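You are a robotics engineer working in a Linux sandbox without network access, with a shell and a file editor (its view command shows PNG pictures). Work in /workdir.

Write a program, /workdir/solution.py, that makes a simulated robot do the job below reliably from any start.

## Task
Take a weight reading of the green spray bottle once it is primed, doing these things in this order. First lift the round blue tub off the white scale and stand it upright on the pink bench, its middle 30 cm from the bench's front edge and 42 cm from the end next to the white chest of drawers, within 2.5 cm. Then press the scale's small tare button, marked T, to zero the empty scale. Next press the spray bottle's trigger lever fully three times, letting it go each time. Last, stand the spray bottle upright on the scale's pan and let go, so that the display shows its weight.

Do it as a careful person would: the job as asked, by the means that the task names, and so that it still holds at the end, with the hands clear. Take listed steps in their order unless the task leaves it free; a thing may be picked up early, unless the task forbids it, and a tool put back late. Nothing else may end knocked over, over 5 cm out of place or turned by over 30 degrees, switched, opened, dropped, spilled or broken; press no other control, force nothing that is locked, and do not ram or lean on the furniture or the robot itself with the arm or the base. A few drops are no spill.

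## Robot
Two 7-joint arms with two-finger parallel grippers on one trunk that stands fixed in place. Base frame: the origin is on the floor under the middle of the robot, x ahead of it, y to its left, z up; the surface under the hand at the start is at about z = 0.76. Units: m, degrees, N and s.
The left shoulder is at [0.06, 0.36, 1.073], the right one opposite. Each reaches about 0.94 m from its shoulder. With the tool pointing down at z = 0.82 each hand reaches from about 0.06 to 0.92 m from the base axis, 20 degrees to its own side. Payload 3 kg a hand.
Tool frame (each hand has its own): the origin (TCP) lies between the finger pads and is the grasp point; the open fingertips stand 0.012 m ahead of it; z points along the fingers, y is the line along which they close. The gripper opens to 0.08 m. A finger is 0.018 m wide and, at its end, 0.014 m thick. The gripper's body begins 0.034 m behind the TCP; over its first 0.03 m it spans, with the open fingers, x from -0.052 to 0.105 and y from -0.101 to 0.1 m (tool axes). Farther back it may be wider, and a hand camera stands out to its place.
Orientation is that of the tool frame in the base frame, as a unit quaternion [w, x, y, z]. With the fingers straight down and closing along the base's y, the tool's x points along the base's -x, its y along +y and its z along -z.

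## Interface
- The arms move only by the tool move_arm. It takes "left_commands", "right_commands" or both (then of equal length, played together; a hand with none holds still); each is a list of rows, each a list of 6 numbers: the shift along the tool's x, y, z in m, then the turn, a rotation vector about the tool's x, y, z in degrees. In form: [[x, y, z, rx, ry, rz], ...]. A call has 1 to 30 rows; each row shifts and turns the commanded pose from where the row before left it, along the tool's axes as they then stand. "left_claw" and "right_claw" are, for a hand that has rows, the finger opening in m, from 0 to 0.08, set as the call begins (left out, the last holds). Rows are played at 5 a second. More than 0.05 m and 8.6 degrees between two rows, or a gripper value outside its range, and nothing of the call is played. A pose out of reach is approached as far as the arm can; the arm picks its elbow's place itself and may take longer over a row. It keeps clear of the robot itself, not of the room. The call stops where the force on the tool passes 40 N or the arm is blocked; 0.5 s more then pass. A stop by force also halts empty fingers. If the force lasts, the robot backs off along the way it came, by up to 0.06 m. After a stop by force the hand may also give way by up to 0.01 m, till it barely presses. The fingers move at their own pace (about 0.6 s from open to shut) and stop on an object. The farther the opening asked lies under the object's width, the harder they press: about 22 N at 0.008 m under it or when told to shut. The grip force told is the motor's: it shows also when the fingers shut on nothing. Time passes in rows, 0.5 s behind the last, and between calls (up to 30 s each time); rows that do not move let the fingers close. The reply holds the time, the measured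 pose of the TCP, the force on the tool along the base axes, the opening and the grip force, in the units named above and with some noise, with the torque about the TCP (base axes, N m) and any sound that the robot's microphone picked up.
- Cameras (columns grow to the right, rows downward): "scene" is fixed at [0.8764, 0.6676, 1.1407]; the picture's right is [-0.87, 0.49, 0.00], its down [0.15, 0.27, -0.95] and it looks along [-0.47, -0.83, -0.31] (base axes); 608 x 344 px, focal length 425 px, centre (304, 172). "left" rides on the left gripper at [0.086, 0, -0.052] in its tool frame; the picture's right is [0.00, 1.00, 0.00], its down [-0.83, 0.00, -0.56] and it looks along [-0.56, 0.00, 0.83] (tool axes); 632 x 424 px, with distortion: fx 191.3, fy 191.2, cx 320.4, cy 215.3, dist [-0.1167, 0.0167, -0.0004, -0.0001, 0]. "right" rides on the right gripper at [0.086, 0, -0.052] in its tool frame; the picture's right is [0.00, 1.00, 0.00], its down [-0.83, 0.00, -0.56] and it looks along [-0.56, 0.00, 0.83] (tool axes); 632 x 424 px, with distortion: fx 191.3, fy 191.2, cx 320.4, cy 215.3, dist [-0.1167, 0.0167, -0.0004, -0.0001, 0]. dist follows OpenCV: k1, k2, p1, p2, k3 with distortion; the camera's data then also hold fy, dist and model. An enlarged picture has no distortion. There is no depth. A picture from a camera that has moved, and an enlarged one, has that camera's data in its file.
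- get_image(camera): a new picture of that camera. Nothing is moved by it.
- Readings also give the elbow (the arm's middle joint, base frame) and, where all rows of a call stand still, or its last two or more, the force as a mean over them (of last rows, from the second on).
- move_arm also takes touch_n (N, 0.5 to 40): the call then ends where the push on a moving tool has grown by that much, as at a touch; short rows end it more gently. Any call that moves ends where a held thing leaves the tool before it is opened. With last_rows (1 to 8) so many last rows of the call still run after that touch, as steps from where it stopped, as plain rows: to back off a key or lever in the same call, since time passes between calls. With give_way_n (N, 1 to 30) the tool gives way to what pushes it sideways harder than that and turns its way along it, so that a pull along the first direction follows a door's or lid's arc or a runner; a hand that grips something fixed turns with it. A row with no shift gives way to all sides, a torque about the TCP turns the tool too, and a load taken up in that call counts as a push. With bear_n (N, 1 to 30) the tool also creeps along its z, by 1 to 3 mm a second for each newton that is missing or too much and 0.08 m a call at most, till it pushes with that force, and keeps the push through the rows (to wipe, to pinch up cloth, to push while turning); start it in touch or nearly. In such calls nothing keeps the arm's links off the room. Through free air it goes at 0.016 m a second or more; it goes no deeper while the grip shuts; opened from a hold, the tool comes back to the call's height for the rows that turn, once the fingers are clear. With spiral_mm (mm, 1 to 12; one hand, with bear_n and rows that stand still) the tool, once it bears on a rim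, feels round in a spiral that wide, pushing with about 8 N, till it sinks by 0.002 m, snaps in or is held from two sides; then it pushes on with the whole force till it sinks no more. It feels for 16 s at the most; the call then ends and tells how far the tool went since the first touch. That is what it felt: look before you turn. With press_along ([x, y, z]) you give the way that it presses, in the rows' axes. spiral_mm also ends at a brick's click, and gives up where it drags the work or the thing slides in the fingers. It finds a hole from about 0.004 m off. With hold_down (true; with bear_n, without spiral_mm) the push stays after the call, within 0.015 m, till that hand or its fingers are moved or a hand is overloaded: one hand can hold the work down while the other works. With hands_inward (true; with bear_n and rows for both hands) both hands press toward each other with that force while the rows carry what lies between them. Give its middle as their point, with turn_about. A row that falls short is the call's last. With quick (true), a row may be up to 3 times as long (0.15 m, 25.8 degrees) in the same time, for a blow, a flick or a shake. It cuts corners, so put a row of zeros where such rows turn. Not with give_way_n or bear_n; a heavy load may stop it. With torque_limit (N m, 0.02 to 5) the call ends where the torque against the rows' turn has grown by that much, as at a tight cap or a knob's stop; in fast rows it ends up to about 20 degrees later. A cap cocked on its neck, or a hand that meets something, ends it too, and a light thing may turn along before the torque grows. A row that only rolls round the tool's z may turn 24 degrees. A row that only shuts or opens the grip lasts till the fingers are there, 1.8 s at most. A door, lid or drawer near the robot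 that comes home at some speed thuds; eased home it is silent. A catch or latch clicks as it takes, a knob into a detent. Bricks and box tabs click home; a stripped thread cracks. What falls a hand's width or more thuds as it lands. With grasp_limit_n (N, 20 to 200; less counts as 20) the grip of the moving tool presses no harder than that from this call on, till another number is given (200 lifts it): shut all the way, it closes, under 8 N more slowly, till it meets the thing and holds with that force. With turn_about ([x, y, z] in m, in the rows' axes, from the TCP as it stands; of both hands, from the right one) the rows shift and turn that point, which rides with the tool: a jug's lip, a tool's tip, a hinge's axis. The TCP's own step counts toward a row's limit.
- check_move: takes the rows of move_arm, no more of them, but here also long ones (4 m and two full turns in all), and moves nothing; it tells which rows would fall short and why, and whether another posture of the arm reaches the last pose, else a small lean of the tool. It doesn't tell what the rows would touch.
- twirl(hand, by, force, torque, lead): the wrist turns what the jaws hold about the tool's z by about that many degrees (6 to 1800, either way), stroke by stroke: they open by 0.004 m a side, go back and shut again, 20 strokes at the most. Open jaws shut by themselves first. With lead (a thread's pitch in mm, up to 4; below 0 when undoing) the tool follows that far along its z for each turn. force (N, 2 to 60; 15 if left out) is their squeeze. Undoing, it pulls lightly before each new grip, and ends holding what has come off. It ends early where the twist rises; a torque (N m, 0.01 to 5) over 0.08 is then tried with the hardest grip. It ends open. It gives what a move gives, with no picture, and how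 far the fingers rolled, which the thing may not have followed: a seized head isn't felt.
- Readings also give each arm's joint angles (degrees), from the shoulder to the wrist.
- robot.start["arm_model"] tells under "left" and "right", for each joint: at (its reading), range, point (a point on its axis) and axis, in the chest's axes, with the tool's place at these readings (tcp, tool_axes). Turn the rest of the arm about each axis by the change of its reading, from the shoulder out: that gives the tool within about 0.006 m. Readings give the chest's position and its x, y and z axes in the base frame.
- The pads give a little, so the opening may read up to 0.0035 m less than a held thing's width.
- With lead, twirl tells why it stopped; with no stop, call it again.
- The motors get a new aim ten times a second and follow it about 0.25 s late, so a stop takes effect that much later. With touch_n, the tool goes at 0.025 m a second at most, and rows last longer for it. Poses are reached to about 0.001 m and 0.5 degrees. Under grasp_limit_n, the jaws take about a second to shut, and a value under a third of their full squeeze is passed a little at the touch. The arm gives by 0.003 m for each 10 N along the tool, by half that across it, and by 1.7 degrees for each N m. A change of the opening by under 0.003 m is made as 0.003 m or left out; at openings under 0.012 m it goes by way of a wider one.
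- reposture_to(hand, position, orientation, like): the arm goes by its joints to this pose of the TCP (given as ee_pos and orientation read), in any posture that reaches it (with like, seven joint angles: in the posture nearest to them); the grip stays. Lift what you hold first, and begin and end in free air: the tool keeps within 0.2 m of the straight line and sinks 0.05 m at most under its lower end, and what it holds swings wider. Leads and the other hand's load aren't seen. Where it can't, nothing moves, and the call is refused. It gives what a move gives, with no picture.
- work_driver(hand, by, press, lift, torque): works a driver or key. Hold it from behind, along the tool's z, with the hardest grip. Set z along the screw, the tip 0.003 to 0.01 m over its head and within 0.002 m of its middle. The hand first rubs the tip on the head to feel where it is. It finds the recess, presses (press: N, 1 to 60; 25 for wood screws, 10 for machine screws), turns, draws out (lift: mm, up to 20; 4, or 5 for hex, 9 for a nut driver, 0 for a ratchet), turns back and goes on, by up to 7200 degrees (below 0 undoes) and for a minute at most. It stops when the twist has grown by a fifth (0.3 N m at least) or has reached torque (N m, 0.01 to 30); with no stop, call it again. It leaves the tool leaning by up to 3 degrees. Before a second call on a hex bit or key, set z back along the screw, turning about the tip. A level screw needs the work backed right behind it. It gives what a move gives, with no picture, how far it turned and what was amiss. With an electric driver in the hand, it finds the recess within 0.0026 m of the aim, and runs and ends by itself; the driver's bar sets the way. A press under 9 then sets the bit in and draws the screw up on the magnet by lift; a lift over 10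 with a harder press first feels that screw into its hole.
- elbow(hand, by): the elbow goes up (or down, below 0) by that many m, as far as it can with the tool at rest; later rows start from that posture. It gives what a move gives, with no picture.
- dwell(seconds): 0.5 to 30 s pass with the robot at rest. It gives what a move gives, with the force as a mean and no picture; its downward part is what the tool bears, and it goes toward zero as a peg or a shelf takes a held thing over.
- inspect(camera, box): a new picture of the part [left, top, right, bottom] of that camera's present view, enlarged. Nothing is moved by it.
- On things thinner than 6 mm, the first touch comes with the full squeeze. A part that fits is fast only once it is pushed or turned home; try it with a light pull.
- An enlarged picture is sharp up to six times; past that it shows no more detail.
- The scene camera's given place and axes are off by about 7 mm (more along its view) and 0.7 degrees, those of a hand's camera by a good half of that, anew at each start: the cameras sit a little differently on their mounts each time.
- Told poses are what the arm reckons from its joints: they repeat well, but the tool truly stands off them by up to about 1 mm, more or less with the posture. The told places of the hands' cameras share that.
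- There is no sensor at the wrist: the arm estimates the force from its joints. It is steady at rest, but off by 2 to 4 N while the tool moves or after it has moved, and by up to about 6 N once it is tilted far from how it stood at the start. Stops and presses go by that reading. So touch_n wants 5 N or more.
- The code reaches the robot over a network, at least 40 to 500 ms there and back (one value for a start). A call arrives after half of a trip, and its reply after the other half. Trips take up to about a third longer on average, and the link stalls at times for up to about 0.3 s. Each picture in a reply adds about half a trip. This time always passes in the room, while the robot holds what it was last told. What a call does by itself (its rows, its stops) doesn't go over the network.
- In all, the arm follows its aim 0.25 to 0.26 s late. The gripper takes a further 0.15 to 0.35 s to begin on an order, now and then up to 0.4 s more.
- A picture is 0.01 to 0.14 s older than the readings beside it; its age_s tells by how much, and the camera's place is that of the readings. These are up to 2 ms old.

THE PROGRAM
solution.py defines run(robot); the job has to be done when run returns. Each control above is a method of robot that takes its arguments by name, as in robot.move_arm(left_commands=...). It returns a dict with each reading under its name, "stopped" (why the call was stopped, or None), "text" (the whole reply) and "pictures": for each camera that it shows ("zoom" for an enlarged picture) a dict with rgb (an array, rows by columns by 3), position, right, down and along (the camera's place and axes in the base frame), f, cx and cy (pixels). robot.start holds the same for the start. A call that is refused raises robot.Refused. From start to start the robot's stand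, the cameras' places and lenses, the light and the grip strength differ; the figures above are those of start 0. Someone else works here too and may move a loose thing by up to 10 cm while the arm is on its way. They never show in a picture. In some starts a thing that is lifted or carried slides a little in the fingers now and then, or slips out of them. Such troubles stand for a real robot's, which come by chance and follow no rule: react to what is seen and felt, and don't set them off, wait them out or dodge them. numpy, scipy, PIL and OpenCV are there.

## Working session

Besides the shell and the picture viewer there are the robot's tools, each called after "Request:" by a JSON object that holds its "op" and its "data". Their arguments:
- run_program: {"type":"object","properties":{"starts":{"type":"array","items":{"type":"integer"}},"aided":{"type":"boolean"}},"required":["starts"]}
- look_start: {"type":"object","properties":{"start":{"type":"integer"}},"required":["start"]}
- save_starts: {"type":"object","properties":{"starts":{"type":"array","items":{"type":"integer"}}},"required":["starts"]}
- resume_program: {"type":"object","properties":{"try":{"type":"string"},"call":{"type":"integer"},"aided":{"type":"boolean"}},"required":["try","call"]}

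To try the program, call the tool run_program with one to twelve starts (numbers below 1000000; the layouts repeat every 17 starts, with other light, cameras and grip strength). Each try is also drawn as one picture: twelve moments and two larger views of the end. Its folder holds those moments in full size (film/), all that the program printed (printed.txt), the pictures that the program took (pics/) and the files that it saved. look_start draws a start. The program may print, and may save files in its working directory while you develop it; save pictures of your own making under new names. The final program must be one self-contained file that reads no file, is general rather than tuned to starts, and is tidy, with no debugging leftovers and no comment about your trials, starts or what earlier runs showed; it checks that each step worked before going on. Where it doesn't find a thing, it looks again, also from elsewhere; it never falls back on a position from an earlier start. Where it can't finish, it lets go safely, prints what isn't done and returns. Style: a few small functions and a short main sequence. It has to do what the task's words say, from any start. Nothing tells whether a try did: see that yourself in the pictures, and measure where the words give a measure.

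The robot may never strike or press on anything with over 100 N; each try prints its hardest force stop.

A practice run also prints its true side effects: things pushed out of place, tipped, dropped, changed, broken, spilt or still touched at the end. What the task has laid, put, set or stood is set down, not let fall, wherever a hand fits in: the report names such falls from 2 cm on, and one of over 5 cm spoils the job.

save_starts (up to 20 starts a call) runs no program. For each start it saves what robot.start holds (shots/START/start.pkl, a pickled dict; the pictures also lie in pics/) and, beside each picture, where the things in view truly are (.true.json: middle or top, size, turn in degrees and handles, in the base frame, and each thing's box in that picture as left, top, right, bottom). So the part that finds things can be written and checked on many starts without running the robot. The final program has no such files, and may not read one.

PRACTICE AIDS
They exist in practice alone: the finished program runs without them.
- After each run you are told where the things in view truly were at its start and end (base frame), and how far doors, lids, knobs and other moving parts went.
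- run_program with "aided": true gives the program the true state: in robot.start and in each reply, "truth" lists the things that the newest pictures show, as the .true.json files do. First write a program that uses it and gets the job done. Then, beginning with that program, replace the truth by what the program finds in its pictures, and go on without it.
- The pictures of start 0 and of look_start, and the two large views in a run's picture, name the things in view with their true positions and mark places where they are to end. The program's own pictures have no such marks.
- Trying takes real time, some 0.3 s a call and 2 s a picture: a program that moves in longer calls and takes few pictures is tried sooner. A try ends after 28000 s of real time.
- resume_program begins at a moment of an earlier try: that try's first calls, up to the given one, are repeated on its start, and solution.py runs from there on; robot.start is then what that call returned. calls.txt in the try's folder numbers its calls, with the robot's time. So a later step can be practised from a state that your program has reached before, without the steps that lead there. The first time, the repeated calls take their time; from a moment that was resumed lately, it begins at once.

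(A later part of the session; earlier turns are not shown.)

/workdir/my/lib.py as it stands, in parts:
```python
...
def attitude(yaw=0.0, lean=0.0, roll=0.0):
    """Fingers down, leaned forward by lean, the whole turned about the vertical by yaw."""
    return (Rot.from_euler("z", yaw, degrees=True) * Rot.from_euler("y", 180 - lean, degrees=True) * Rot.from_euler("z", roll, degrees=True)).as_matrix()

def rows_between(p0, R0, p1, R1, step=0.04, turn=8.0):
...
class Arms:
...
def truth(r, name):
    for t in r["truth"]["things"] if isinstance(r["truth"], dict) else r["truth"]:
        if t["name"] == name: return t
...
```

```bash
cd /workdir && ls && ls my runs && cat my/lib.py && cat my/e4head.py && cat my/e8.py
```

```text
my
pics
runs
shots
solution.py
start0
my:
e1.py
e2.py
e3.py
e4.py
e4head.py
e5.py
e6.py
e6head.py
e7.py
e8.py
kin.py
lib.py
m.png
m2.png
mont.py
ortho.py
s0.png
s1.png
s2.png
s3.png
s4.png
s5.png
sheet.py
tab.py

runs:
002_start4
003_start4
004_start3
005_start2
006_start2
007_start2
008_start2
009_start2
010_start0
010_start1
010_start10
010_start5
010_start6
010_start7
010_start8
010_start9
import numpy as np, cv2
from scipy.spatial.transform import Rotation as Rot

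def pose_of(r, hand):
    w, x, y, z = r[hand + "_orientation"]
    return np.array(r[hand + "_ee_pos"], float), Rot.from_quat([x, y, z, w]).as_matrix()

def attitude(yaw=0.0, lean=0.0, roll=0.0):
    """Fingers down, leaned forward by lean, the whole turned about the vertical by yaw."""
    return (Rot.from_euler("z", yaw, degrees=True) * Rot.from_euler("y", 180 - lean, degrees=True) * Rot.from_euler("z", roll, degrees=True)).as_matrix()

def rows_between(p0, R0, p1, R1, step=0.04, turn=8.0):
    rv = Rot.from_matrix(R0.T @ R1).as_rotvec(degrees=True)
    n = int(max(1, np.ceil(np.linalg.norm(p1 - p0) / step), np.ceil(np.linalg.norm(rv) / turn)))
    rows = []
    for i in range(n):
        R = R0 @ Rot.from_rotvec(rv * i / n, degrees=True).as_matrix()
        rows.append([float(v) for v in (*(R.T @ (p1 - p0) / n), *(rv / n))])
    return rows

class Arms:
    def __init__(s, robot):
        s.robot = robot; s.r = robot.start
    def pose(s, hand): return pose_of(s.r, hand)
    def go(s, hand, p, R=None, claw=None, step=0.04, **kw):
        p0, R0 = s.pose(hand)
        rows = rows_between(p0, R0, np.array(p, float), R0 if R is None else R, step)
        for i in range(0, len(rows), 30):
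            a = {hand + "_commands": rows[i:i+30]}
            if claw is not None: a[hand + "_claw"] = claw
            s.r = s.robot.move_arm(**a, **kw)
            if s.r["stopped"]: print("STOP", s.r["stopped"]); break
        p1, R1 = s.pose(hand)
        print(hand, "at", p1.round(4), "err", (p1 - p).round(4), "rot", np.round(np.degrees(Rot.from_matrix(R1.T @ (R0 if R is None else R)).magnitude()), 1), "F", s.r[hand + "_contact_force"], "w", s.r[hand + "_grip_width"], s.r[hand + "_grasp_force"], "q", s.r[hand + "_joint angles"], "t", s.r["t"])
        return s.r
def project(pic, P):
    d = np.atleast_2d(P) - pic["position"]
    x, y, z = d @ pic["right"], d @ pic["down"], d @ pic["along"]
    x, y = x / z, y / z
    k1, k2, p1, p2, k3 = pic.get("dist", np.zeros(5))
    r2 = x * x + y * y; g = 1 + k1 * r2 + k2 * r2 * r2 + k3 * r2 ** 3
    return np.stack([pic["cx"] + pic["f"] * (x * g + 2 * p1 * x * y + p2 * (r2 + 2 * x * x)), pic["cy"] + pic.get("fy", pic["f"]) * (y * g + p1 * (r2 + 2 * y * y) + 2 * p2 * x * y)], -1)
def truth(r, name):
    for t in r["truth"]["things"] if isinstance(r["truth"], dict) else r["truth"]:
        if t["name"] == name: return t
def repose(A, hand, p, R, like):
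    x, y, z, w = Rot.from_matrix(R).as_quat()
    A.r = A.robot.reposture_to(hand=hand, position=[float(v) for v in p], orientation=[float(v) for v in (w, x, y, z)], like=like)
    print("repose", A.pose(hand)[0], A.r[hand + "_joint angles"], A.r["stopped"], A.r["t"])
SEEN = {}
def look(robot, A, tag, want=None):
    for cam in ("left", "scene", "right"):
        r = robot.get_image(camera=cam)
        th = r["truth"]["things"] if isinstance(r["truth"], dict) else r["truth"]
        for t in th:
            n = t["name"]
            if n == "index card" or n in ("makeup brush", "nail polish bottle cap", "nail polish bottle"): continue
            c = np.array(t.get("centre", t.get("top")))
            if n in SEEN and np.linalg.norm(c - SEEN[n][0]) > 0.004 and "lid" not in n and "trigger" not in n:
                print("  MOVED", tag, A.r["t"], n, SEEN[n][0], "->", c, t.get("yaw"), t.get("tilt"))
            SEEN[n] = (c, t)
        if want is None or any(t["name"] == want for t in th): break
    return SEEN[want][1] if want else None

def bottle(robot, A, tag):
    t = look(robot, A, tag, "water spray bottle")
    a = np.radians(t["yaw"]); back = np.array([np.cos(a), np.sin(a), 0])
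    p = np.array(t["centre"]) + 0.0083 * back; p[2] = t["foot_top_z"][0]
    print("  bottle", tag, p.round(4), t["yaw"], t["tilt"], "trigger", SEEN.get("water spray bottle trigger", (0, {}))[1].get("now"))
    return p, t["yaw"], back

def heard(r):
    return [l for l in r["text"].splitlines() if l.startswith("heard")]

import builtins
_log = open("log.txt", "w")
def print(*a): builtins.print(*a, file=_log, flush=True)

def quiet(A, p, R, claw):
    p0, R0 = A.pose("left")
    A.r = A.robot.move_arm(left_commands=rows_between(p0, R0, p, R), left_claw=claw)
    return (A.r["left_grip_width"], A.r["left_grasp_force"]) + tuple(heard(A.r))

import json
_n = [0]
_look = look
def look(robot, A, tag, want=None):
    out = _look(robot, A, tag, want)
    print("LOOK", tag, json.dumps({"pose": [A.r["left_ee_pos"], A.r["left_orientation"], A.r["left_grip_width"]], "things": {k: v[1] for k, v in SEEN.items() if k in ("hair mask tub", "water spray bottle", "kitchen scale")}}))
    return out

def run(robot):
    A = Arms(robot); L = "left"
    for t in robot.start["truth"]: SEEN[t["name"]] = (np.array(t.get("centre", t.get("top"))), t)
    sc = SEEN["kitchen scale"][0]
    goal = sc + [-0.08, -0.31, 0]
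    A.go("right", [0.42, -0.52, 1.12])
    A.go(L, [0.45, 0.12, 1.12], attitude(0, -20))
    tub = np.array(look(robot, A, "survey", "hair mask tub")["centre"])
    R = attitude(0, 15)
    A.go(L, [tub[0] - 0.03, tub[1], 1.05], R)
    tub = np.array(look(robot, A, "over tub", "hair mask tub")["centre"])
    for i in range(3):
        A.go(L, [tub[0] - 0.015, tub[1], tub[2] + 0.06], R)
        new = np.array(look(robot, A, "near tub", "hair mask tub")["centre"])
        d = np.linalg.norm(new - tub); tub = new
        if d < 0.002: break
    g = tub + [0, 0, 0.002]
    A.go(L, g, R, step=0.005, touch_n=8)
    look(robot, A, "round tub")
    A.go(L, g, R, claw=0.0)
    A.go(L, [g[0], g[1], 0.813], R, step=0.005)
    look(robot, A, "lifted")
    x = goal[0] - 0.07
    A.go(L, [x, tub[1], 0.813], R, step=0.02); look(robot, A, "carry1")
    A.go(L, [x, goal[1], 0.798], R, step=0.02); look(robot, A, "carry2")
    A.go(L, [goal[0], goal[1], 0.798], R, step=0.01, touch_n=8); look(robot, A, "carry3")
    A.go(L, [goal[0], goal[1], 0.778], R, step=0.0015, touch_n=6)
    p = A.pose(L)[0]
    A.go(L, p, R, claw=0.08)
    A.go(L, p + [-0.015, 0, 0.06], R, step=0.02); look(robot, A, "placed")
    A.go(L, [x, p[1], 1.05], attitude(0, 0))
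    A.go(L, [x, sc[1], 1.05], attitude(0, 0))
    b = np.array(look(robot, A, "scale", "kitchen scale tare button")["handles"][0])
    R = attitude(-70, 12)
    A.go(L, [b[0] - 0.01, b[1] + 0.04, 1.05], R, claw=0.0)
    A.go(L, b + [0, 0, 0.01] - 0.05 * R[:, 2], R)
    b = np.array(look(robot, A, "button", "kitchen scale tare button")["handles"][0])
    tip = -0.011 * R[:, 2] + [0, 0, 0.002]
    A.go(L, b + tip + [0, 0, 0.008], R, step=0.02)
    r = A.go(L, b + tip + [0, 0, -0.008], R, step=0.001, touch_n=8); print(heard(r))
    A.go(L, b + tip + [0, 0.005, 0.03], R, step=0.01)
    A.go(L, [b[0] - 0.01, b[1] + 0.04, 1.05], R)
    bt, yaw, back = bottle(robot, A, "after tare")
    A.go(L, [0.42, bt[1] + 0.05, 1.17], attitude(-60, 0), claw=0.08)
    bt, yaw, back = bottle(robot, A, "high")
    repose(A, L, [0.44, bt[1], 1.15], attitude(0, 85, 180), [45, 10, 3, 135, -120, 65, -25])
    bt, yaw, back = bottle(robot, A, "side high")
    for i in range(3):
        R = attitude(yaw - 90, 85, 180)
        g = bt - 0.0146 * back + [0, 0, 0.168]
        A.go(L, g - 0.10 * R[:, 2], R)
        new, yaw, back = bottle(robot, A, "before")
        d = np.linalg.norm(new - bt); bt = new
        if d < 0.002: break
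    A.go(L, g - 0.05 * R[:, 2], R); bottle(robot, A, "nearer")
    A.go(L, g, R, step=0.005, touch_n=8, claw=0.076)
    for i in range(3):
        bt, yaw, back = bottle(robot, A, "press %d" % i)
        def pose(s):
            R = attitude(yaw - 90, 85, 180 + 2 * s)
            y = R[:, 1] * np.sign(R[:, 1] @ back)
            return bt + [0, 0, 0.168] + 0.0168 * back - (0.0628 - 0.0105 * s) / 2 * y, R
        print([quiet(A, *pose(s), c) for s, c in [(0, 0.072), (0, 0.065), (0.4, 0.056), (1, 0.046), (0.4, 0.056), (0, 0.066), (0, 0.072)]])
    bt, yaw, back = bottle(robot, A, "primed")
    p, R = A.pose(L)
    A.go(L, p - 0.08 * R[:, 2], R, step=0.02)
    bottle(robot, A, "out")
    A.go(L, [0.44, bt[1], 1.15], attitude(0, 85, 180), claw=0.08)
    repose(A, L, [0.44, bt[1] + 0.05, 1.15], attitude(-90, 0), [35, -10, 0, 125, 0, 65, -50])
    bt, yaw, back = bottle(robot, A, "high2")
    for i in range(3):
        R = attitude(yaw - 180, 0)
        A.go(L, [bt[0], bt[1], 1.04], R)
        new, yaw, back = bottle(robot, A, "above")
        d = np.linalg.norm(new - bt); bt = new
        if d < 0.002: break
    A.go(L, [bt[0], bt[1], 0.966], R, step=0.005, touch_n=8); bottle(robot, A, "round")
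    A.go(L, [bt[0], bt[1], 0.966], R, claw=0.0)
    A.go(L, [bt[0], bt[1], 0.994], R, step=0.005); bottle(robot, A, "lifted")
    pan = SEEN["kitchen scale pan"][0]
    A.go(L, [pan[0], pan[1], 0.994], R, step=0.015); bottle(robot, A, "carried")
    A.go(L, [pan[0], pan[1], 0.975], R, step=0.0015, touch_n=7)
    p = A.pose(L)[0]
    A.go(L, p, R, claw=0.08)
    A.go(L, p + [0, 0, 0.08], R); bottle(robot, A, "placed")
    A.go(L, [x, sc[1], 1.08], attitude(0, 0)); bottle(robot, A, "end")
```

```bash
cd /workdir && cat my/ortho.py my/mont.py && ls runs/010_start5 runs/010_start5/pics | head -100 && grep -v LOOK runs/010_start8/log.txt | cut -c1-330 | tail -32
```

```text
import json,cv2,numpy as np,sys
sys.path.insert(0,'/workdir/my')
from lib import project
def load(f):
    p=json.load(open(f.replace('.png','.json')))
    p={k:(np.array(v) if isinstance(v,list) else v) for k,v in p.items()}
    p['rgb']=cv2.imread(f)[:,:,::-1].copy(); return p
def ortho(pic,o,a,b,W,H,res):
    i,j=np.meshgrid(np.arange(W),np.arange(H))
    P=np.array(o)+res*(i[...,None]*np.array(a)+j[...,None]*np.array(b))
    uv=project(pic,P.reshape(-1,3)).reshape(H,W,2).astype(np.float32)
    return cv2.remap(pic['rgb'],uv[...,0],uv[...,1],cv2.INTER_CUBIC)
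import cv2, numpy as np, sys
def mont(files,name,cols=3,h=424):
    ims=[]
    for f in files:
        m=cv2.imread(f) if isinstance(f,str) else f
        m=cv2.resize(m,(int(m.shape[1]*h/m.shape[0]),h),interpolation=cv2.INTER_AREA if h<m.shape[0] else cv2.INTER_CUBIC)
        if isinstance(f,str): cv2.putText(m,f.replace('runs/','').replace('pics/',''),(3,14),0,0.45,(0,255,255),1)
        ims.append(m)
    w=max(m.shape[1] for m in ims)
    ims=[np.pad(m,((0,0),(0,w-m.shape[1]),(0,0))) for m in ims]
    while len(ims)%cols: ims.append(np.zeros_like(ims[0]))
    cv2.imwrite(name,np.vstack([np.hstack(ims[i:i+cols]) for i in range(0,len(ims),cols)]))
if __name__=='__main__':
    mont(sys.argv[4:],sys.argv[1],int(sys.argv[2]),int(sys.argv[3]))
runs/010_start5:
calls.txt
film
film.png
log.txt
pics
printed.txt
solution.py

runs/010_start5/pics:
000_left.json
000_left.png
000_right.json
000_right.png
000_scene.json
000_scene.png
004_left.json
004_left.png
006_left.json
006_left.png
008_left.json
008_left.png
011_left.json
011_left.png
015_left.json
015_left.png
017_left.json
017_left.png
020_left.json
020_left.png
022_left.json
022_left.png
027_left.json
027_left.png
031_left.json
031_left.png
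035_left.json
035_left.png
041_left.json
041_left.png
044_left.json
044_left.png
046_left.json
046_left.png
049_left.json
049_left.png
051_left.json
051_left.png
053_left.json
053_left.png
063_left.json
063_left.png
073_left.json
073_left.png
083_left.json
083_left.png
085_left.json
085_left.png
089_left.json
089_left.png
091_left.json
091_left.png
094_left.json
094_left.png
098_left.json
098_left.png
100_left.json
100_left.png
105_left.json
105_left.png
107_left.json
107_left.png
[(0.0714, 0.1), (0.0645, 0.0), (0.0588, 10.6), (0.0528, 26.8, 'heard: click'), (0.0585, 9.2), (0.0657, 0.2), (0.0717, 0.2)]
  bottle press 1 [ 5.2e-01 -7.0e-04  7.6e-01] 90.0 0 trigger -0.0
[(0.0717, 0.0), (0.0648, 0.1), (0.0585, 9.3), (0.0528, 27.0, 'heard: click'), (0.0585, 9.6), (0.0666, 0.5), (0.0717, 0.7)]
  bottle press 2 [ 0.5201 -0.0047  0.76  ] 89.0 1 trigger -0.0
[(0.0714, 0.0), (0.0648, 0.0), (0.0585, 7.5), (0.0516, 24.8, 'heard: click'), (0.0582, 8.4), (0.0663, 0.3), (0.0723, 0.3)]
  MOVED primed 86.4 water spray bottle [ 0.52  -0.013  0.873] -> [ 0.52  -0.022  0.875] 89.0 4
  bottle primed [ 0.5201 -0.0137  0.759 ] 89.0 4 trigger -0.0
left at [ 0.4402 -0.0183  0.935 ] err [-0.      0.0002 -0.0002] rot 0.3 F [3.9, -0.2, -1.8] w 0.0723 0.1 q [57.8, 15.2, 4.3, 141.9, -115.5, 75.1, -21.0] t 87.9
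  MOVED out 87.9 water spray bottle [ 0.52  -0.022  0.875] -> [0.478 0.007 0.873] 133.0 2
  bottle out [0.4723 0.0131 0.759 ] 133.0 2 trigger -0.0
left at [ 0.4396 -0.0135  1.1496] err [-0.0004  0.0002 -0.0004] rot 0.4 F [2.7, 1.1, -6.4] w 0.0801 0.0 q [55.0, -14.1, 4.6, 142.5, -105.3, 62.6, -48.5] t 89.9
repose [0.4401 0.0366 1.1502] [41.5, -11.0, -1.0, 119.2, -0.2, 71.9, -49.3] None 93.2
  MOVED high2 93.2 water spray bottle [0.478 0.007 0.873] -> [0.444 0.901 0.035] -67.0 90
  bottle high2 [0.4472 0.8934 0.    ] -67.0 90 trigger -0.0
left at [0.4474 0.7192 1.06  ] err [ 0.0002 -0.1742  0.02  ] rot 31.6 F [1.0, -0.7, 0.8] w 0.0801 0.1 q [71.1, -98.8, -60.3, 116.2, -84.6, 120.2, -208.9] t 98.1
  MOVED above 98.1 water spray bottle [0.444 0.901 0.035] -> [0.441 0.901 0.022] -78.0 95
  bottle above [ 0.4427  0.8929 -0.015 ] -78.0 95 trigger -0.0
left at [0.4471 0.7203 1.0602] err [ 0.0044 -0.1726  0.0202] rot 42.7 F [0.2, 1.1, 0.1] w 0.0801 0.2 q [71.1, -98.7, -60.3, 116.1, -84.6, 120.2, -209.0] t 99.0
  bottle above [ 0.4427  0.8929 -0.015 ] -78.0 95 trigger -0.0
left at [0.4461 0.7197 1.0595] err [ 0.0034 -0.1732  0.0935] rot 42.7 F [0.5, 0.5, 0.6] w 0.0801 0.2 q [70.9, -98.8, -60.3, 116.4, -84.7, 120.2, -208.9] t 100.8
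  bottle round [ 0.4427  0.8929 -0.015 ] -78.0 95 trigger -0.0
left at [0.4462 0.72   1.0595] err [ 0.0035 -0.1729  0.0935] rot 42.7 F [1.1, -0.1, 0.2] w 0.0 20.9 q [71.0, -98.6, -60.4, 116.0, -84.4, 120.3, -208.9] t 102.2
left at [0.4462 0.7202 1.0584] err [ 0.0035 -0.1727  0.0644] rot 42.7 F [0.1, 0.8, 0.4] w 0.0 20.9 q [71.0, -98.7, -60.5, 116.1, -84.5, 120.2, -208.9] t 103.9
  bottle lifted [ 0.4427  0.8929 -0.015 ] -78.0 95 trigger -0.0
left at [0.5797 0.1604 0.9942] err [0.0007 0.0004 0.0002] rot 0.3 F [1.5, 2.0, 1.6] w 0.0 21.0 q [127.0, -76.6, -80.2, 116.3, -73.4, 92.3, -193.2] t 113.0
  bottle carried [ 0.4427  0.8929 -0.015 ] -78.0 95 trigger -0.0
left at [0.5793 0.1595 0.9749] err [ 0.0003 -0.0005 -0.0001] rot 0.3 F [2.3, 0.5, 2.0] w 0.0 21.4 q [127.3, -77.7, -82.0, 117.0, -75.2, 91.5, -192.7] t 116.4
left at [0.5785 0.1592 0.9749] err [-0.0008 -0.0003  0.    ] rot 0.2 F [2.2, 1.3, 0.5] w 0.0801 0.1 q [127.2, -77.5, -82.0, 117.4, -75.5, 91.3, -192.5] t 117.7
left at [0.5796 0.1597 1.0549] err [0.0003 0.0002 0.    ] rot 0.3 F [1.6, 0.3, 1.3] w 0.0801 0.1 q [128.1, -73.6, -74.7, 112.3, -69.0, 97.2, -194.0] t 118.9
  bottle placed [ 0.4427  0.8929 -0.015 ] -78.0 95 trigger -0.0
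left at [0.5382 0.16   1.0609] err [ 0.1282  0.     -0.0191] rot 78.4 F [0.5, 1.6, 1.7] w 0.0801 0.0 q [135.4, -98.7, -60.2, 117.9, -83.5, 120.2, -208.7] t 120.6
  bottle end [ 0.4427  0.8929 -0.015 ] -78.0 95 trigger -0.0
```

View /workdir/start0/pics/000_scene.png

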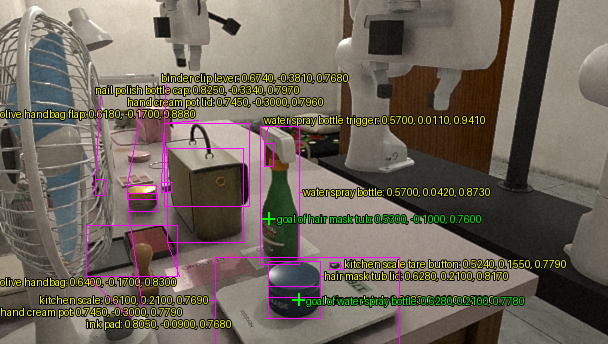

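```bash
cd /workdir && ls runs/010_start8/pics/*left.png | tr '\n' ' ' && python3 my/mont.py my/m.png 3 424 $(ls runs/010_start8/pics/*left.png | sed -n '15,23p')
```

```text
runs/010_start8/pics/000_left.png runs/010_start8/pics/003_left.png runs/010_start8/pics/006_left.png runs/010_start8/pics/008_left.png runs/010_start8/pics/011_left.png runs/010_start8/pics/014_left.png runs/010_start8/pics/017_left.png runs/010_start8/pics/019_left.png runs/010_start8/pics/022_left.png runs/010_start8/pics/027_left.png runs/010_start8/pics/030_left.png runs/010_start8/pics/034_left.png runs/010_start8/pics/040_left.png runs/010_start8/pics/042_left.png runs/010_start8/pics/045_left.png runs/010_start8/pics/047_left.png runs/010_start8/pics/049_left.png runs/010_start8/pics/052_left.png runs/010_start8/pics/061_left.png runs/010_start8/pics/071_left.png runs/010_start8/pics/081_left.png runs/010_start8/pics/083_left.png runs/010_start8/pics/087_left.png runs/010_start8/pics/089_left.png runs/010_start8/pics/092_left.png runs/010_start8/pics/095_left.png runs/010_start8/pics/099_left.png runs/010_start8/pics/103_left.png runs/010_start8/pics/108_left.png runs/010_start8/pics/110_left.png 
```

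View /workdir/my/m.png

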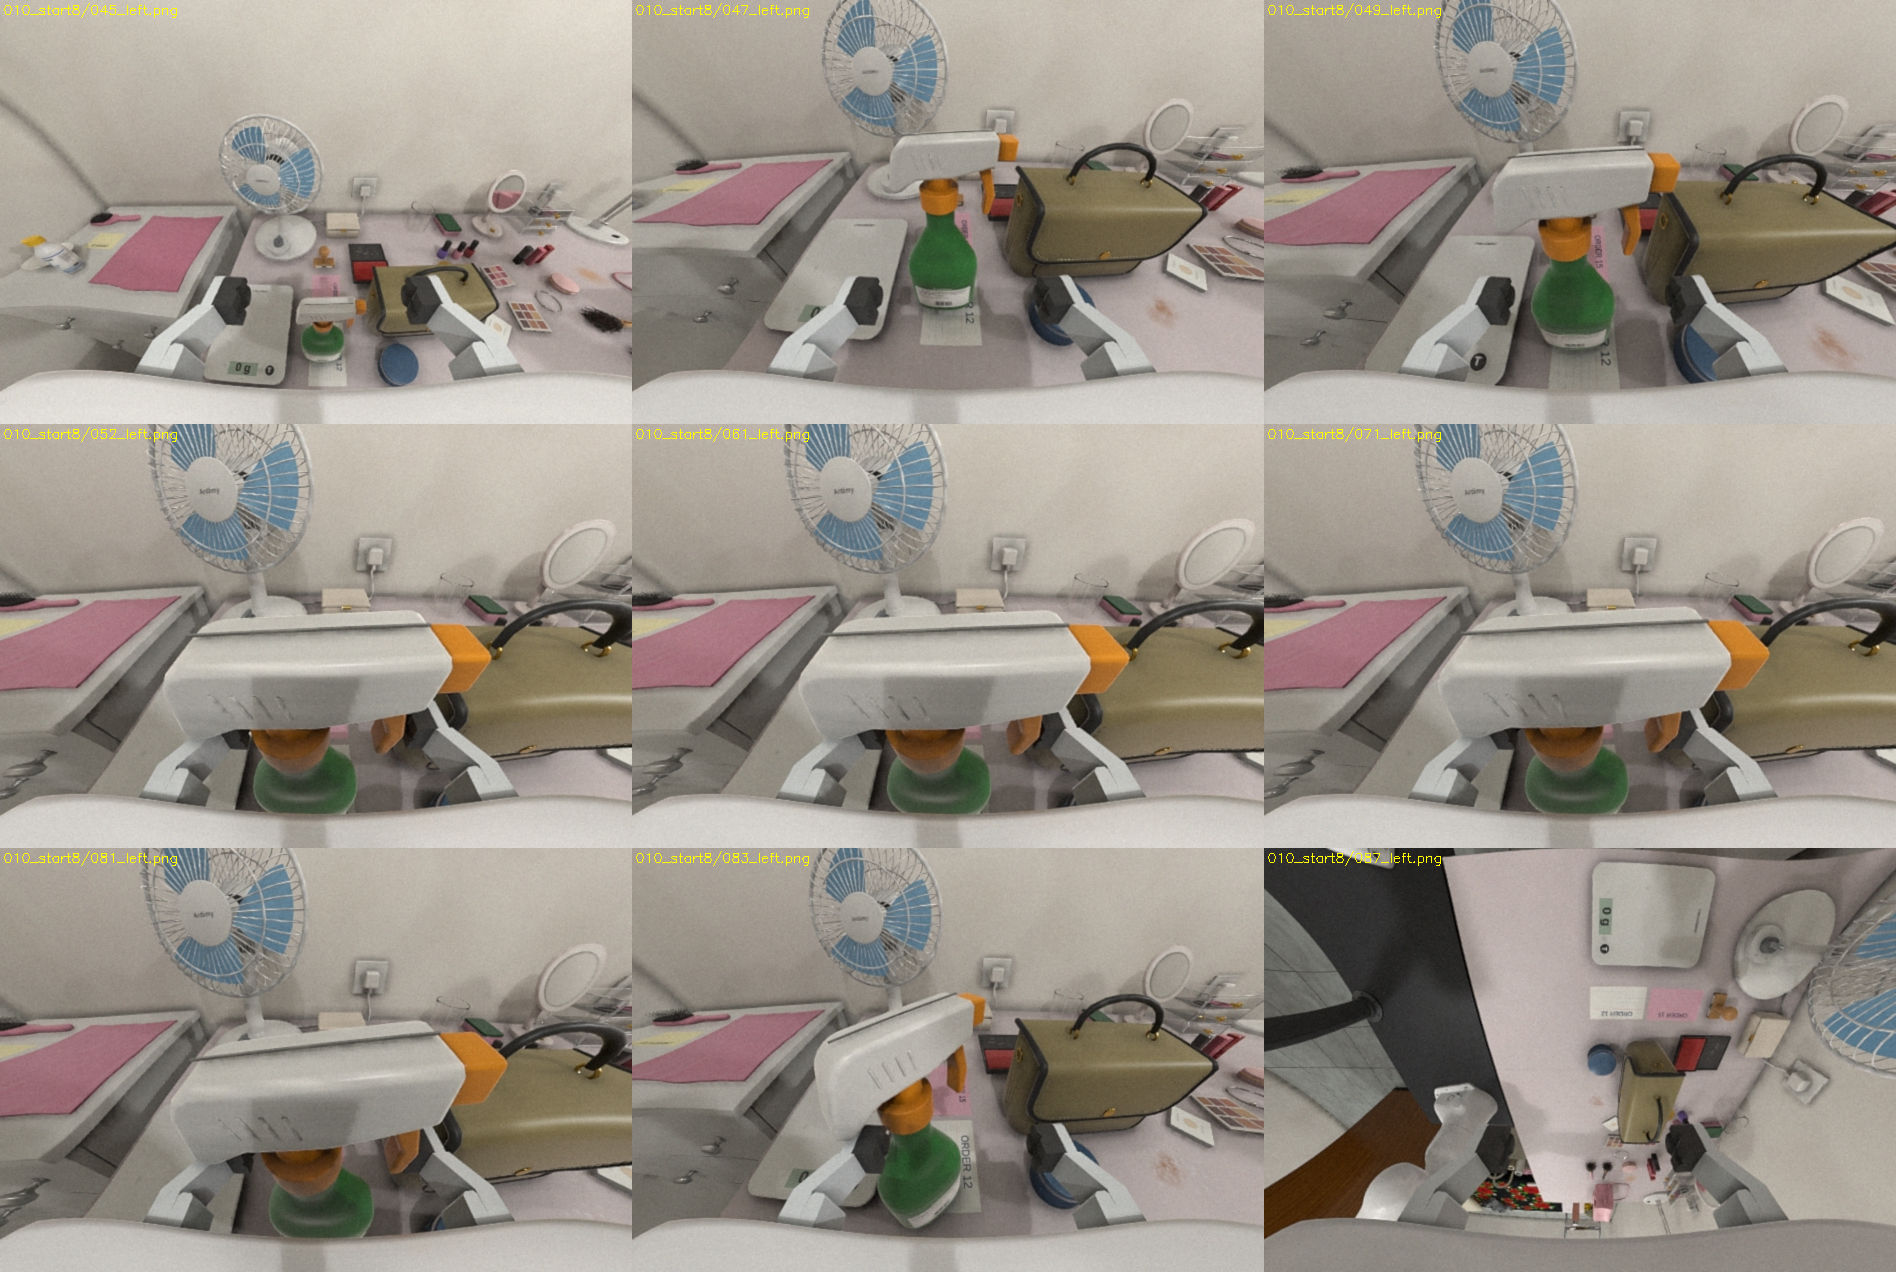

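```bash
cd /workdir && sed -n '44,58p' runs/010_start8/calls.txt | cut -c1-160; for s in 0 1 5 6 7 8 9 10; do echo == $s; grep -E '^\[\(|bottle (press|primed)' runs/010_start$s/log.txt | cut -c1-170; done; grep 'LOOK press 0' runs/010_start8/log.txt | cut -c1-1500
```

```text
44 58.9 s move_arm
45 60.2 s move_arm
46 61.6 s move_arm
47 63.7 s move_arm
48 65.0 s move_arm
49 67.1 s move_arm
50 68.4 s move_arm
51 68.5 s get_image
52 69.4 s move_arm
53 70.7 s move_arm
54 72.0 s move_arm
55 73.3 s move_arm
56 74.6 s move_arm
57 75.9 s move_arm
58 77.2 s move_arm
== 0
  bottle press 0 [0.57   0.0503 0.76  ] 90.0 0 trigger -0.0
[(0.0719, 0.1), (0.0648, 0.0), (0.0592, 8.5), (0.053, 18.3, 'heard: click'), (0.0598, 10.1), (0.0657, 0.0), (0.0719, 0.0)]
  bottle press 1 [0.5691 0.0483 0.76  ] 89.0 0 trigger -0.0
[(0.0719, 0.1), (0.0648, 0.1), (0.0595, 8.5), (0.053, 19.7, 'heard: click'), (0.0592, 9.3), (0.0663, 0.0), (0.0725, 0.0)]
  bottle press 2 [0.5691 0.0483 0.76  ] 89.0 0 trigger -0.0
[(0.0725, 0.0), (0.0654, 0.0), (0.0592, 9.0), (0.053, 19.5, 'heard: click'), (0.0598, 10.5), (0.0663, 0.4), (0.0725, 0.9)]
  bottle primed [0.5693 0.0423 0.76  ] 88.0 2 trigger -0.0
== 1
  bottle press 0 [ 0.57   -0.0497  0.76  ] 90.0 0 trigger -0.0
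[(0.072, 0.0), (0.0651, 0.5), (0.059, 9.5), (0.0527, 21.7, 'heard: click'), (0.059, 9.6), (0.0659, 0.1), (0.072, 0.1)]
  bottle press 1 [ 0.5681 -0.0487  0.76  ] 89.0 0 trigger -0.0
[(0.072, 0.1), (0.0651, 0.7), (0.0586, 9.1), (0.0529, 21.2, 'heard: click'), (0.059, 10.8), (0.0664, 0.4), (0.0725, 0.2)]
  bottle press 2 [ 0.5681 -0.0517  0.76  ] 89.0 0 trigger -0.0
[(0.0722, 0.1), (0.0653, 0.0), (0.0594, 9.5), (0.0529, 21.3, 'heard: click'), (0.0598, 10.3), (0.0661, 0.1), (0.0722, 0.4)]
  bottle primed [ 0.5681 -0.0547  0.76  ] 89.0 0 trigger -0.0
== 5
  bottle press 0 [5.2e-01 3.0e-04 7.6e-01] 90.0 0 trigger -0.0
[(0.0717, 0.0), (0.0646, 0.1), (0.0579, 11.4, 'heard: click'), (0.0528, 21.8), (0.0579, 10.9), (0.0662, 0.8), (0.072, 0.0)]
  bottle press 1 [ 5.2e-01 -7.0e-04  7.6e-01] 90.0 0 trigger -0.0
[(0.072, 0.1), (0.065, 0.1), (0.057, 10.1, 'heard: click'), (0.0525, 21.6), (0.0573, 8.8), (0.0666, 0.5), (0.0726, 0.2)]
  bottle press 2 [ 0.519  -0.0067  0.76  ] 90.0 1 trigger -0.0
[(0.0723, 0.0), (0.0656, 1.2), (0.0576, 10.8, 'heard: click'), (0.0528, 22.1), (0.0582, 9.0), (0.0666, 0.5), (0.0717, 0.0)]
  bottle primed [ 0.519  -0.0097  0.76  ] 90.0 0 trigger -0.0
== 6
  bottle press 0 [0.57   0.0503 0.76  ] 90.0 0 trigger -0.0
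[(0.072, 0.0), (0.065, 0.1), (0.0587, 9.9), (0.0529, 26.8, 'heard: click'), (0.0586, 10.1), (0.0658, 0.6), (0.0718, 0.1)]
  bottle press 1 [0.57   0.0463 0.76  ] 90.0 0 trigger -0.0
[(0.0718, 0.1), (0.0649, 0.4), (0.0582, 9.5, 'heard: click'), (0.053, 26.8), (0.0581, 9.8), (0.0662, 0.7), (0.0722, 0.1)]
  bottle press 2 [0.57   0.0423 0.76  ] 90.0 0 trigger -0.0
[(0.0722, 0.0), (0.0653, 0.0), (0.0584, 9.5), (0.0528, 26.8, 'heard: click'), (0.0588, 9.9), (0.0658, 0.4), (0.0716, 0.1)]
  bottle primed [0.571  0.0413 0.76  ] 90.0 0 trigger -0.0
== 7
  bottle press 0 [ 0.57   -0.0497  0.76  ] 90.0 0 trigger -0.0
[(0.0718, 0.0), (0.0648, 0.0), (0.0573, 10.0, 'heard: click'), (0.0526, 43.2), (0.0574, 11.4), (0.0664, 0.4), (0.0723, 0.1)]
  bottle press 1 [ 0.57   -0.0507  0.76  ] 90.0 0 trigger -0.0
[(0.0723, 0.0), (0.0654, 0.0), (0.0576, 9.9, 'heard: click'), (0.0526, 42.9), (0.0578, 9.2), (0.0658, 0.6), (0.0717, 0.0)]
  bottle press 2 [ 0.569  -0.0487  0.76  ] 90.0 0 trigger -0.0
[(0.0717, 0.0), (0.0646, 0.1), (0.0571, 10.0, 'heard: click'), (0.0528, 43.8), (0.0571, 9.9), (0.0661, 0.2), (0.0722, 0.0)]
  bottle primed [ 0.5689 -0.0497  0.76  ] 91.0 0 trigger -0.0
== 8
  bottle press 0 [ 5.2e-01 -7.0e-04  7.6e-01] 90.0 0 trigger -0.0
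[(0.0714, 0.1), (0.0645, 0.0), (0.0588, 10.6), (0.0528, 26.8, 'heard: click'), (0.0585, 9.2), (0.0657, 0.2), (0.0717, 0.2)]
  bottle press 1 [ 5.2e-01 -7.0e-04  7.6e-01] 90.0 0 trigger -0.0
[(0.0717, 0.0), (0.0648, 0.1), (0.0585, 9.3), (0.0528, 27.0, 'heard: click'), (0.0585, 9.6), (0.0666, 0.5), (0.0717, 0.7)]
  bottle press 2 [ 0.5201 -0.0047  0.76  ] 89.0 1 trigger -0.0
[(0.0714, 0.0), (0.0648, 0.0), (0.0585, 7.5), (0.0516, 24.8, 'heard: click'), (0.0582, 8.4), (0.0663, 0.3), (0.0723, 0.3)]
  bottle primed [ 0.5201 -0.0137  0.759 ] 89.0 4 trigger -0.0
== 9
  bottle press 0 [0.57   0.0503 0.76  ] 90.0 0 trigger -0.0
[(0.0724, 0.0), (0.0653, 0.0), (0.0576, 10.3, 'heard: click'), (0.0526, 28.5), (0.0576, 10.9), (0.066, 0.5), (0.0719, 0.0)]
  bottle press 1 [0.57   0.0493 0.76  ] 90.0 0 trigger -0.0
[(0.0719, 0.1), (0.0649, 0.1), (0.0576, 11.0, 'heard: click'), (0.0526, 29.0), (0.0574, 10.4), (0.0658, 0.0), (0.0717, 0.1)]
  bottle press 2 [0.57   0.0493 0.76  ] 90.0 0 trigger -0.0
[(0.0717, 0.0), (0.0649, 0.0), (0.0579, 10.1, 'heard: click'), (0.0528, 28.8), (0.0579, 10.3), (0.066, 0.1), (0.0719, 0.0)]
  bottle primed [0.571  0.0473 0.76  ] 90.0 0 trigger -0.0
== 10
  bottle press 0 [ 0.57   -0.0507  0.76  ] 90.0 0 trigger -0.0
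[(0.0714, 0.0), (0.0646, 0.1), (0.0578, 8.7, 'heard: click'), (0.0528, 40.5), (0.0578, 9.3), (0.0657, 0.7), (0.0718, 0.5)]
  bottle press 1 [ 0.572  -0.0567  0.76  ] 90.0 1 trigger -0.0
[(0.0718, 0.1), (0.065, 0.5), (0.0578, 10.2, 'heard: click'), (0.0524, 41.0), (0.0581, 10.2), (0.0661, 0.2), (0.0722, 0.0)]
  bottle press 2 [ 0.571  -0.0587  0.76  ] 90.0 0 trigger -0.0
[(0.0722, 0.1), (0.065, 0.1), (0.0581, 10.8, 'heard: click'), (0.0524, 40.2), (0.0578, 9.8), (0.0661, 1.2), (0.0722, 0.0)]
  bottle primed [ 0.5714 -0.0597  0.76  ] 87.0 0 trigger -0.0
LOOK press 0 {"pose": [[0.5196, -0.0157, 0.928], [0.001, 0.737, -0.001, 0.676], 0.0756], "things": {"hair mask tub": {"name": "hair mask tub", "centre": [0.481, -0.15, 0.781], "size": [0.072, 0.072, 0.041], "yaw": 90.0, "tilt": 0, "foot_top_z": [0.76, 0.801]}, "water spray bottle": {"name": "water spray bottle", "centre": [0.52, -0.009, 0.873], "size": [0.099, 0.052, 0.225], "yaw": 90.0, "tilt": 0, "foot_top_z": [0.76, 0.985]}, "kitchen scale": {"name": "kitchen scale", "centre": [0.56, 0.16, 0.769], "size": [0.17, 0.22, 0.018], "yaw": -90.0, "tilt": 0, "foot_top_z": [0.76, 0.778]}}}
```

```bash
cd /workdir && cat > my/e9head.py <<'EOF'
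import builtins
_log = open("log.txt", "w")
def say(*a): builtins.print(*a, flush=True)
def print(*a): builtins.print(*a, file=_log, flush=True)
def quiet(A, p, R, claw):
    p0, R0 = A.pose("left")
    A.r = A.robot.move_arm(left_commands=rows_between(p0, R0, p, R), left_claw=claw)
    return (A.r["left_grip_width"], A.r["left_grasp_force"]) + tuple(heard(A.r))
def state(robot):
    r = robot.get_image(camera="left")
    b = truth(r, "water spray bottle"); t = truth(r, "water spray bottle trigger")
    return b, t
def heard(r):
    return [l[7:] for l in r["text"].splitlines() if l.startswith("heard")]
EOF
cat > my/e9.py <<'EOF'
def run(robot):
    A = Arms(robot); L = "left"
    b, t = state(robot); say(b, t)
    def press(z, roll, off, steps, verbose=False):
        b, t = state(robot)
        a = np.radians(b["yaw"]); back = np.array([np.cos(a), np.sin(a), 0]); yaw = b["yaw"]
        bt = np.array(b["centre"]) + 0.0083 * back; bt[2] = 0.76
        def pose(s):
            R = attitude(yaw - 90, 85, 180 + roll * s)
            y = R[:, 1] * np.sign(R[:, 1] @ back)
            return bt + [0, 0, z] + (0.0168 + off) * back - (0.0628 - 0.0105 * s) / 2 * y, R
        out = []
        for s, c in steps:
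            o = quiet(A, *pose(s), c)
            if verbose:
                b2, t2 = state(robot)
                say(s, c, o, b2["centre"], b2["tilt"], t2["now"], A.r["left_contact_force"])
            out.append(o)
        b2, t2 = state(robot)
        say("z", z, "roll", roll, "off", off, "walk", ((np.array(b2["centre"]) - b["centre"]) * 1000).round(), "tilt", b2["tilt"], "yaw", b2["yaw"], "min w", min(out), [o[2:] for o in out if len(o) > 2])
    fine = [(0, 0.072), (0, 0.068), (0, 0.064), (0.1, 0.0605), (0.3, 0.057), (0.6, 0.0535), (0.9, 0.050), (1, 0.0465), (0.9, 0.050), (0.6, 0.0535), (0.3, 0.057), (0.1, 0.0605), (0, 0.064), (0, 0.068), (0, 0.076)]
    press(0.168, 2, 0, fine, True)
EOF
cat my/lib.py my/e9head.py my/e9.py > solution.py
```

```text
(no output)
```

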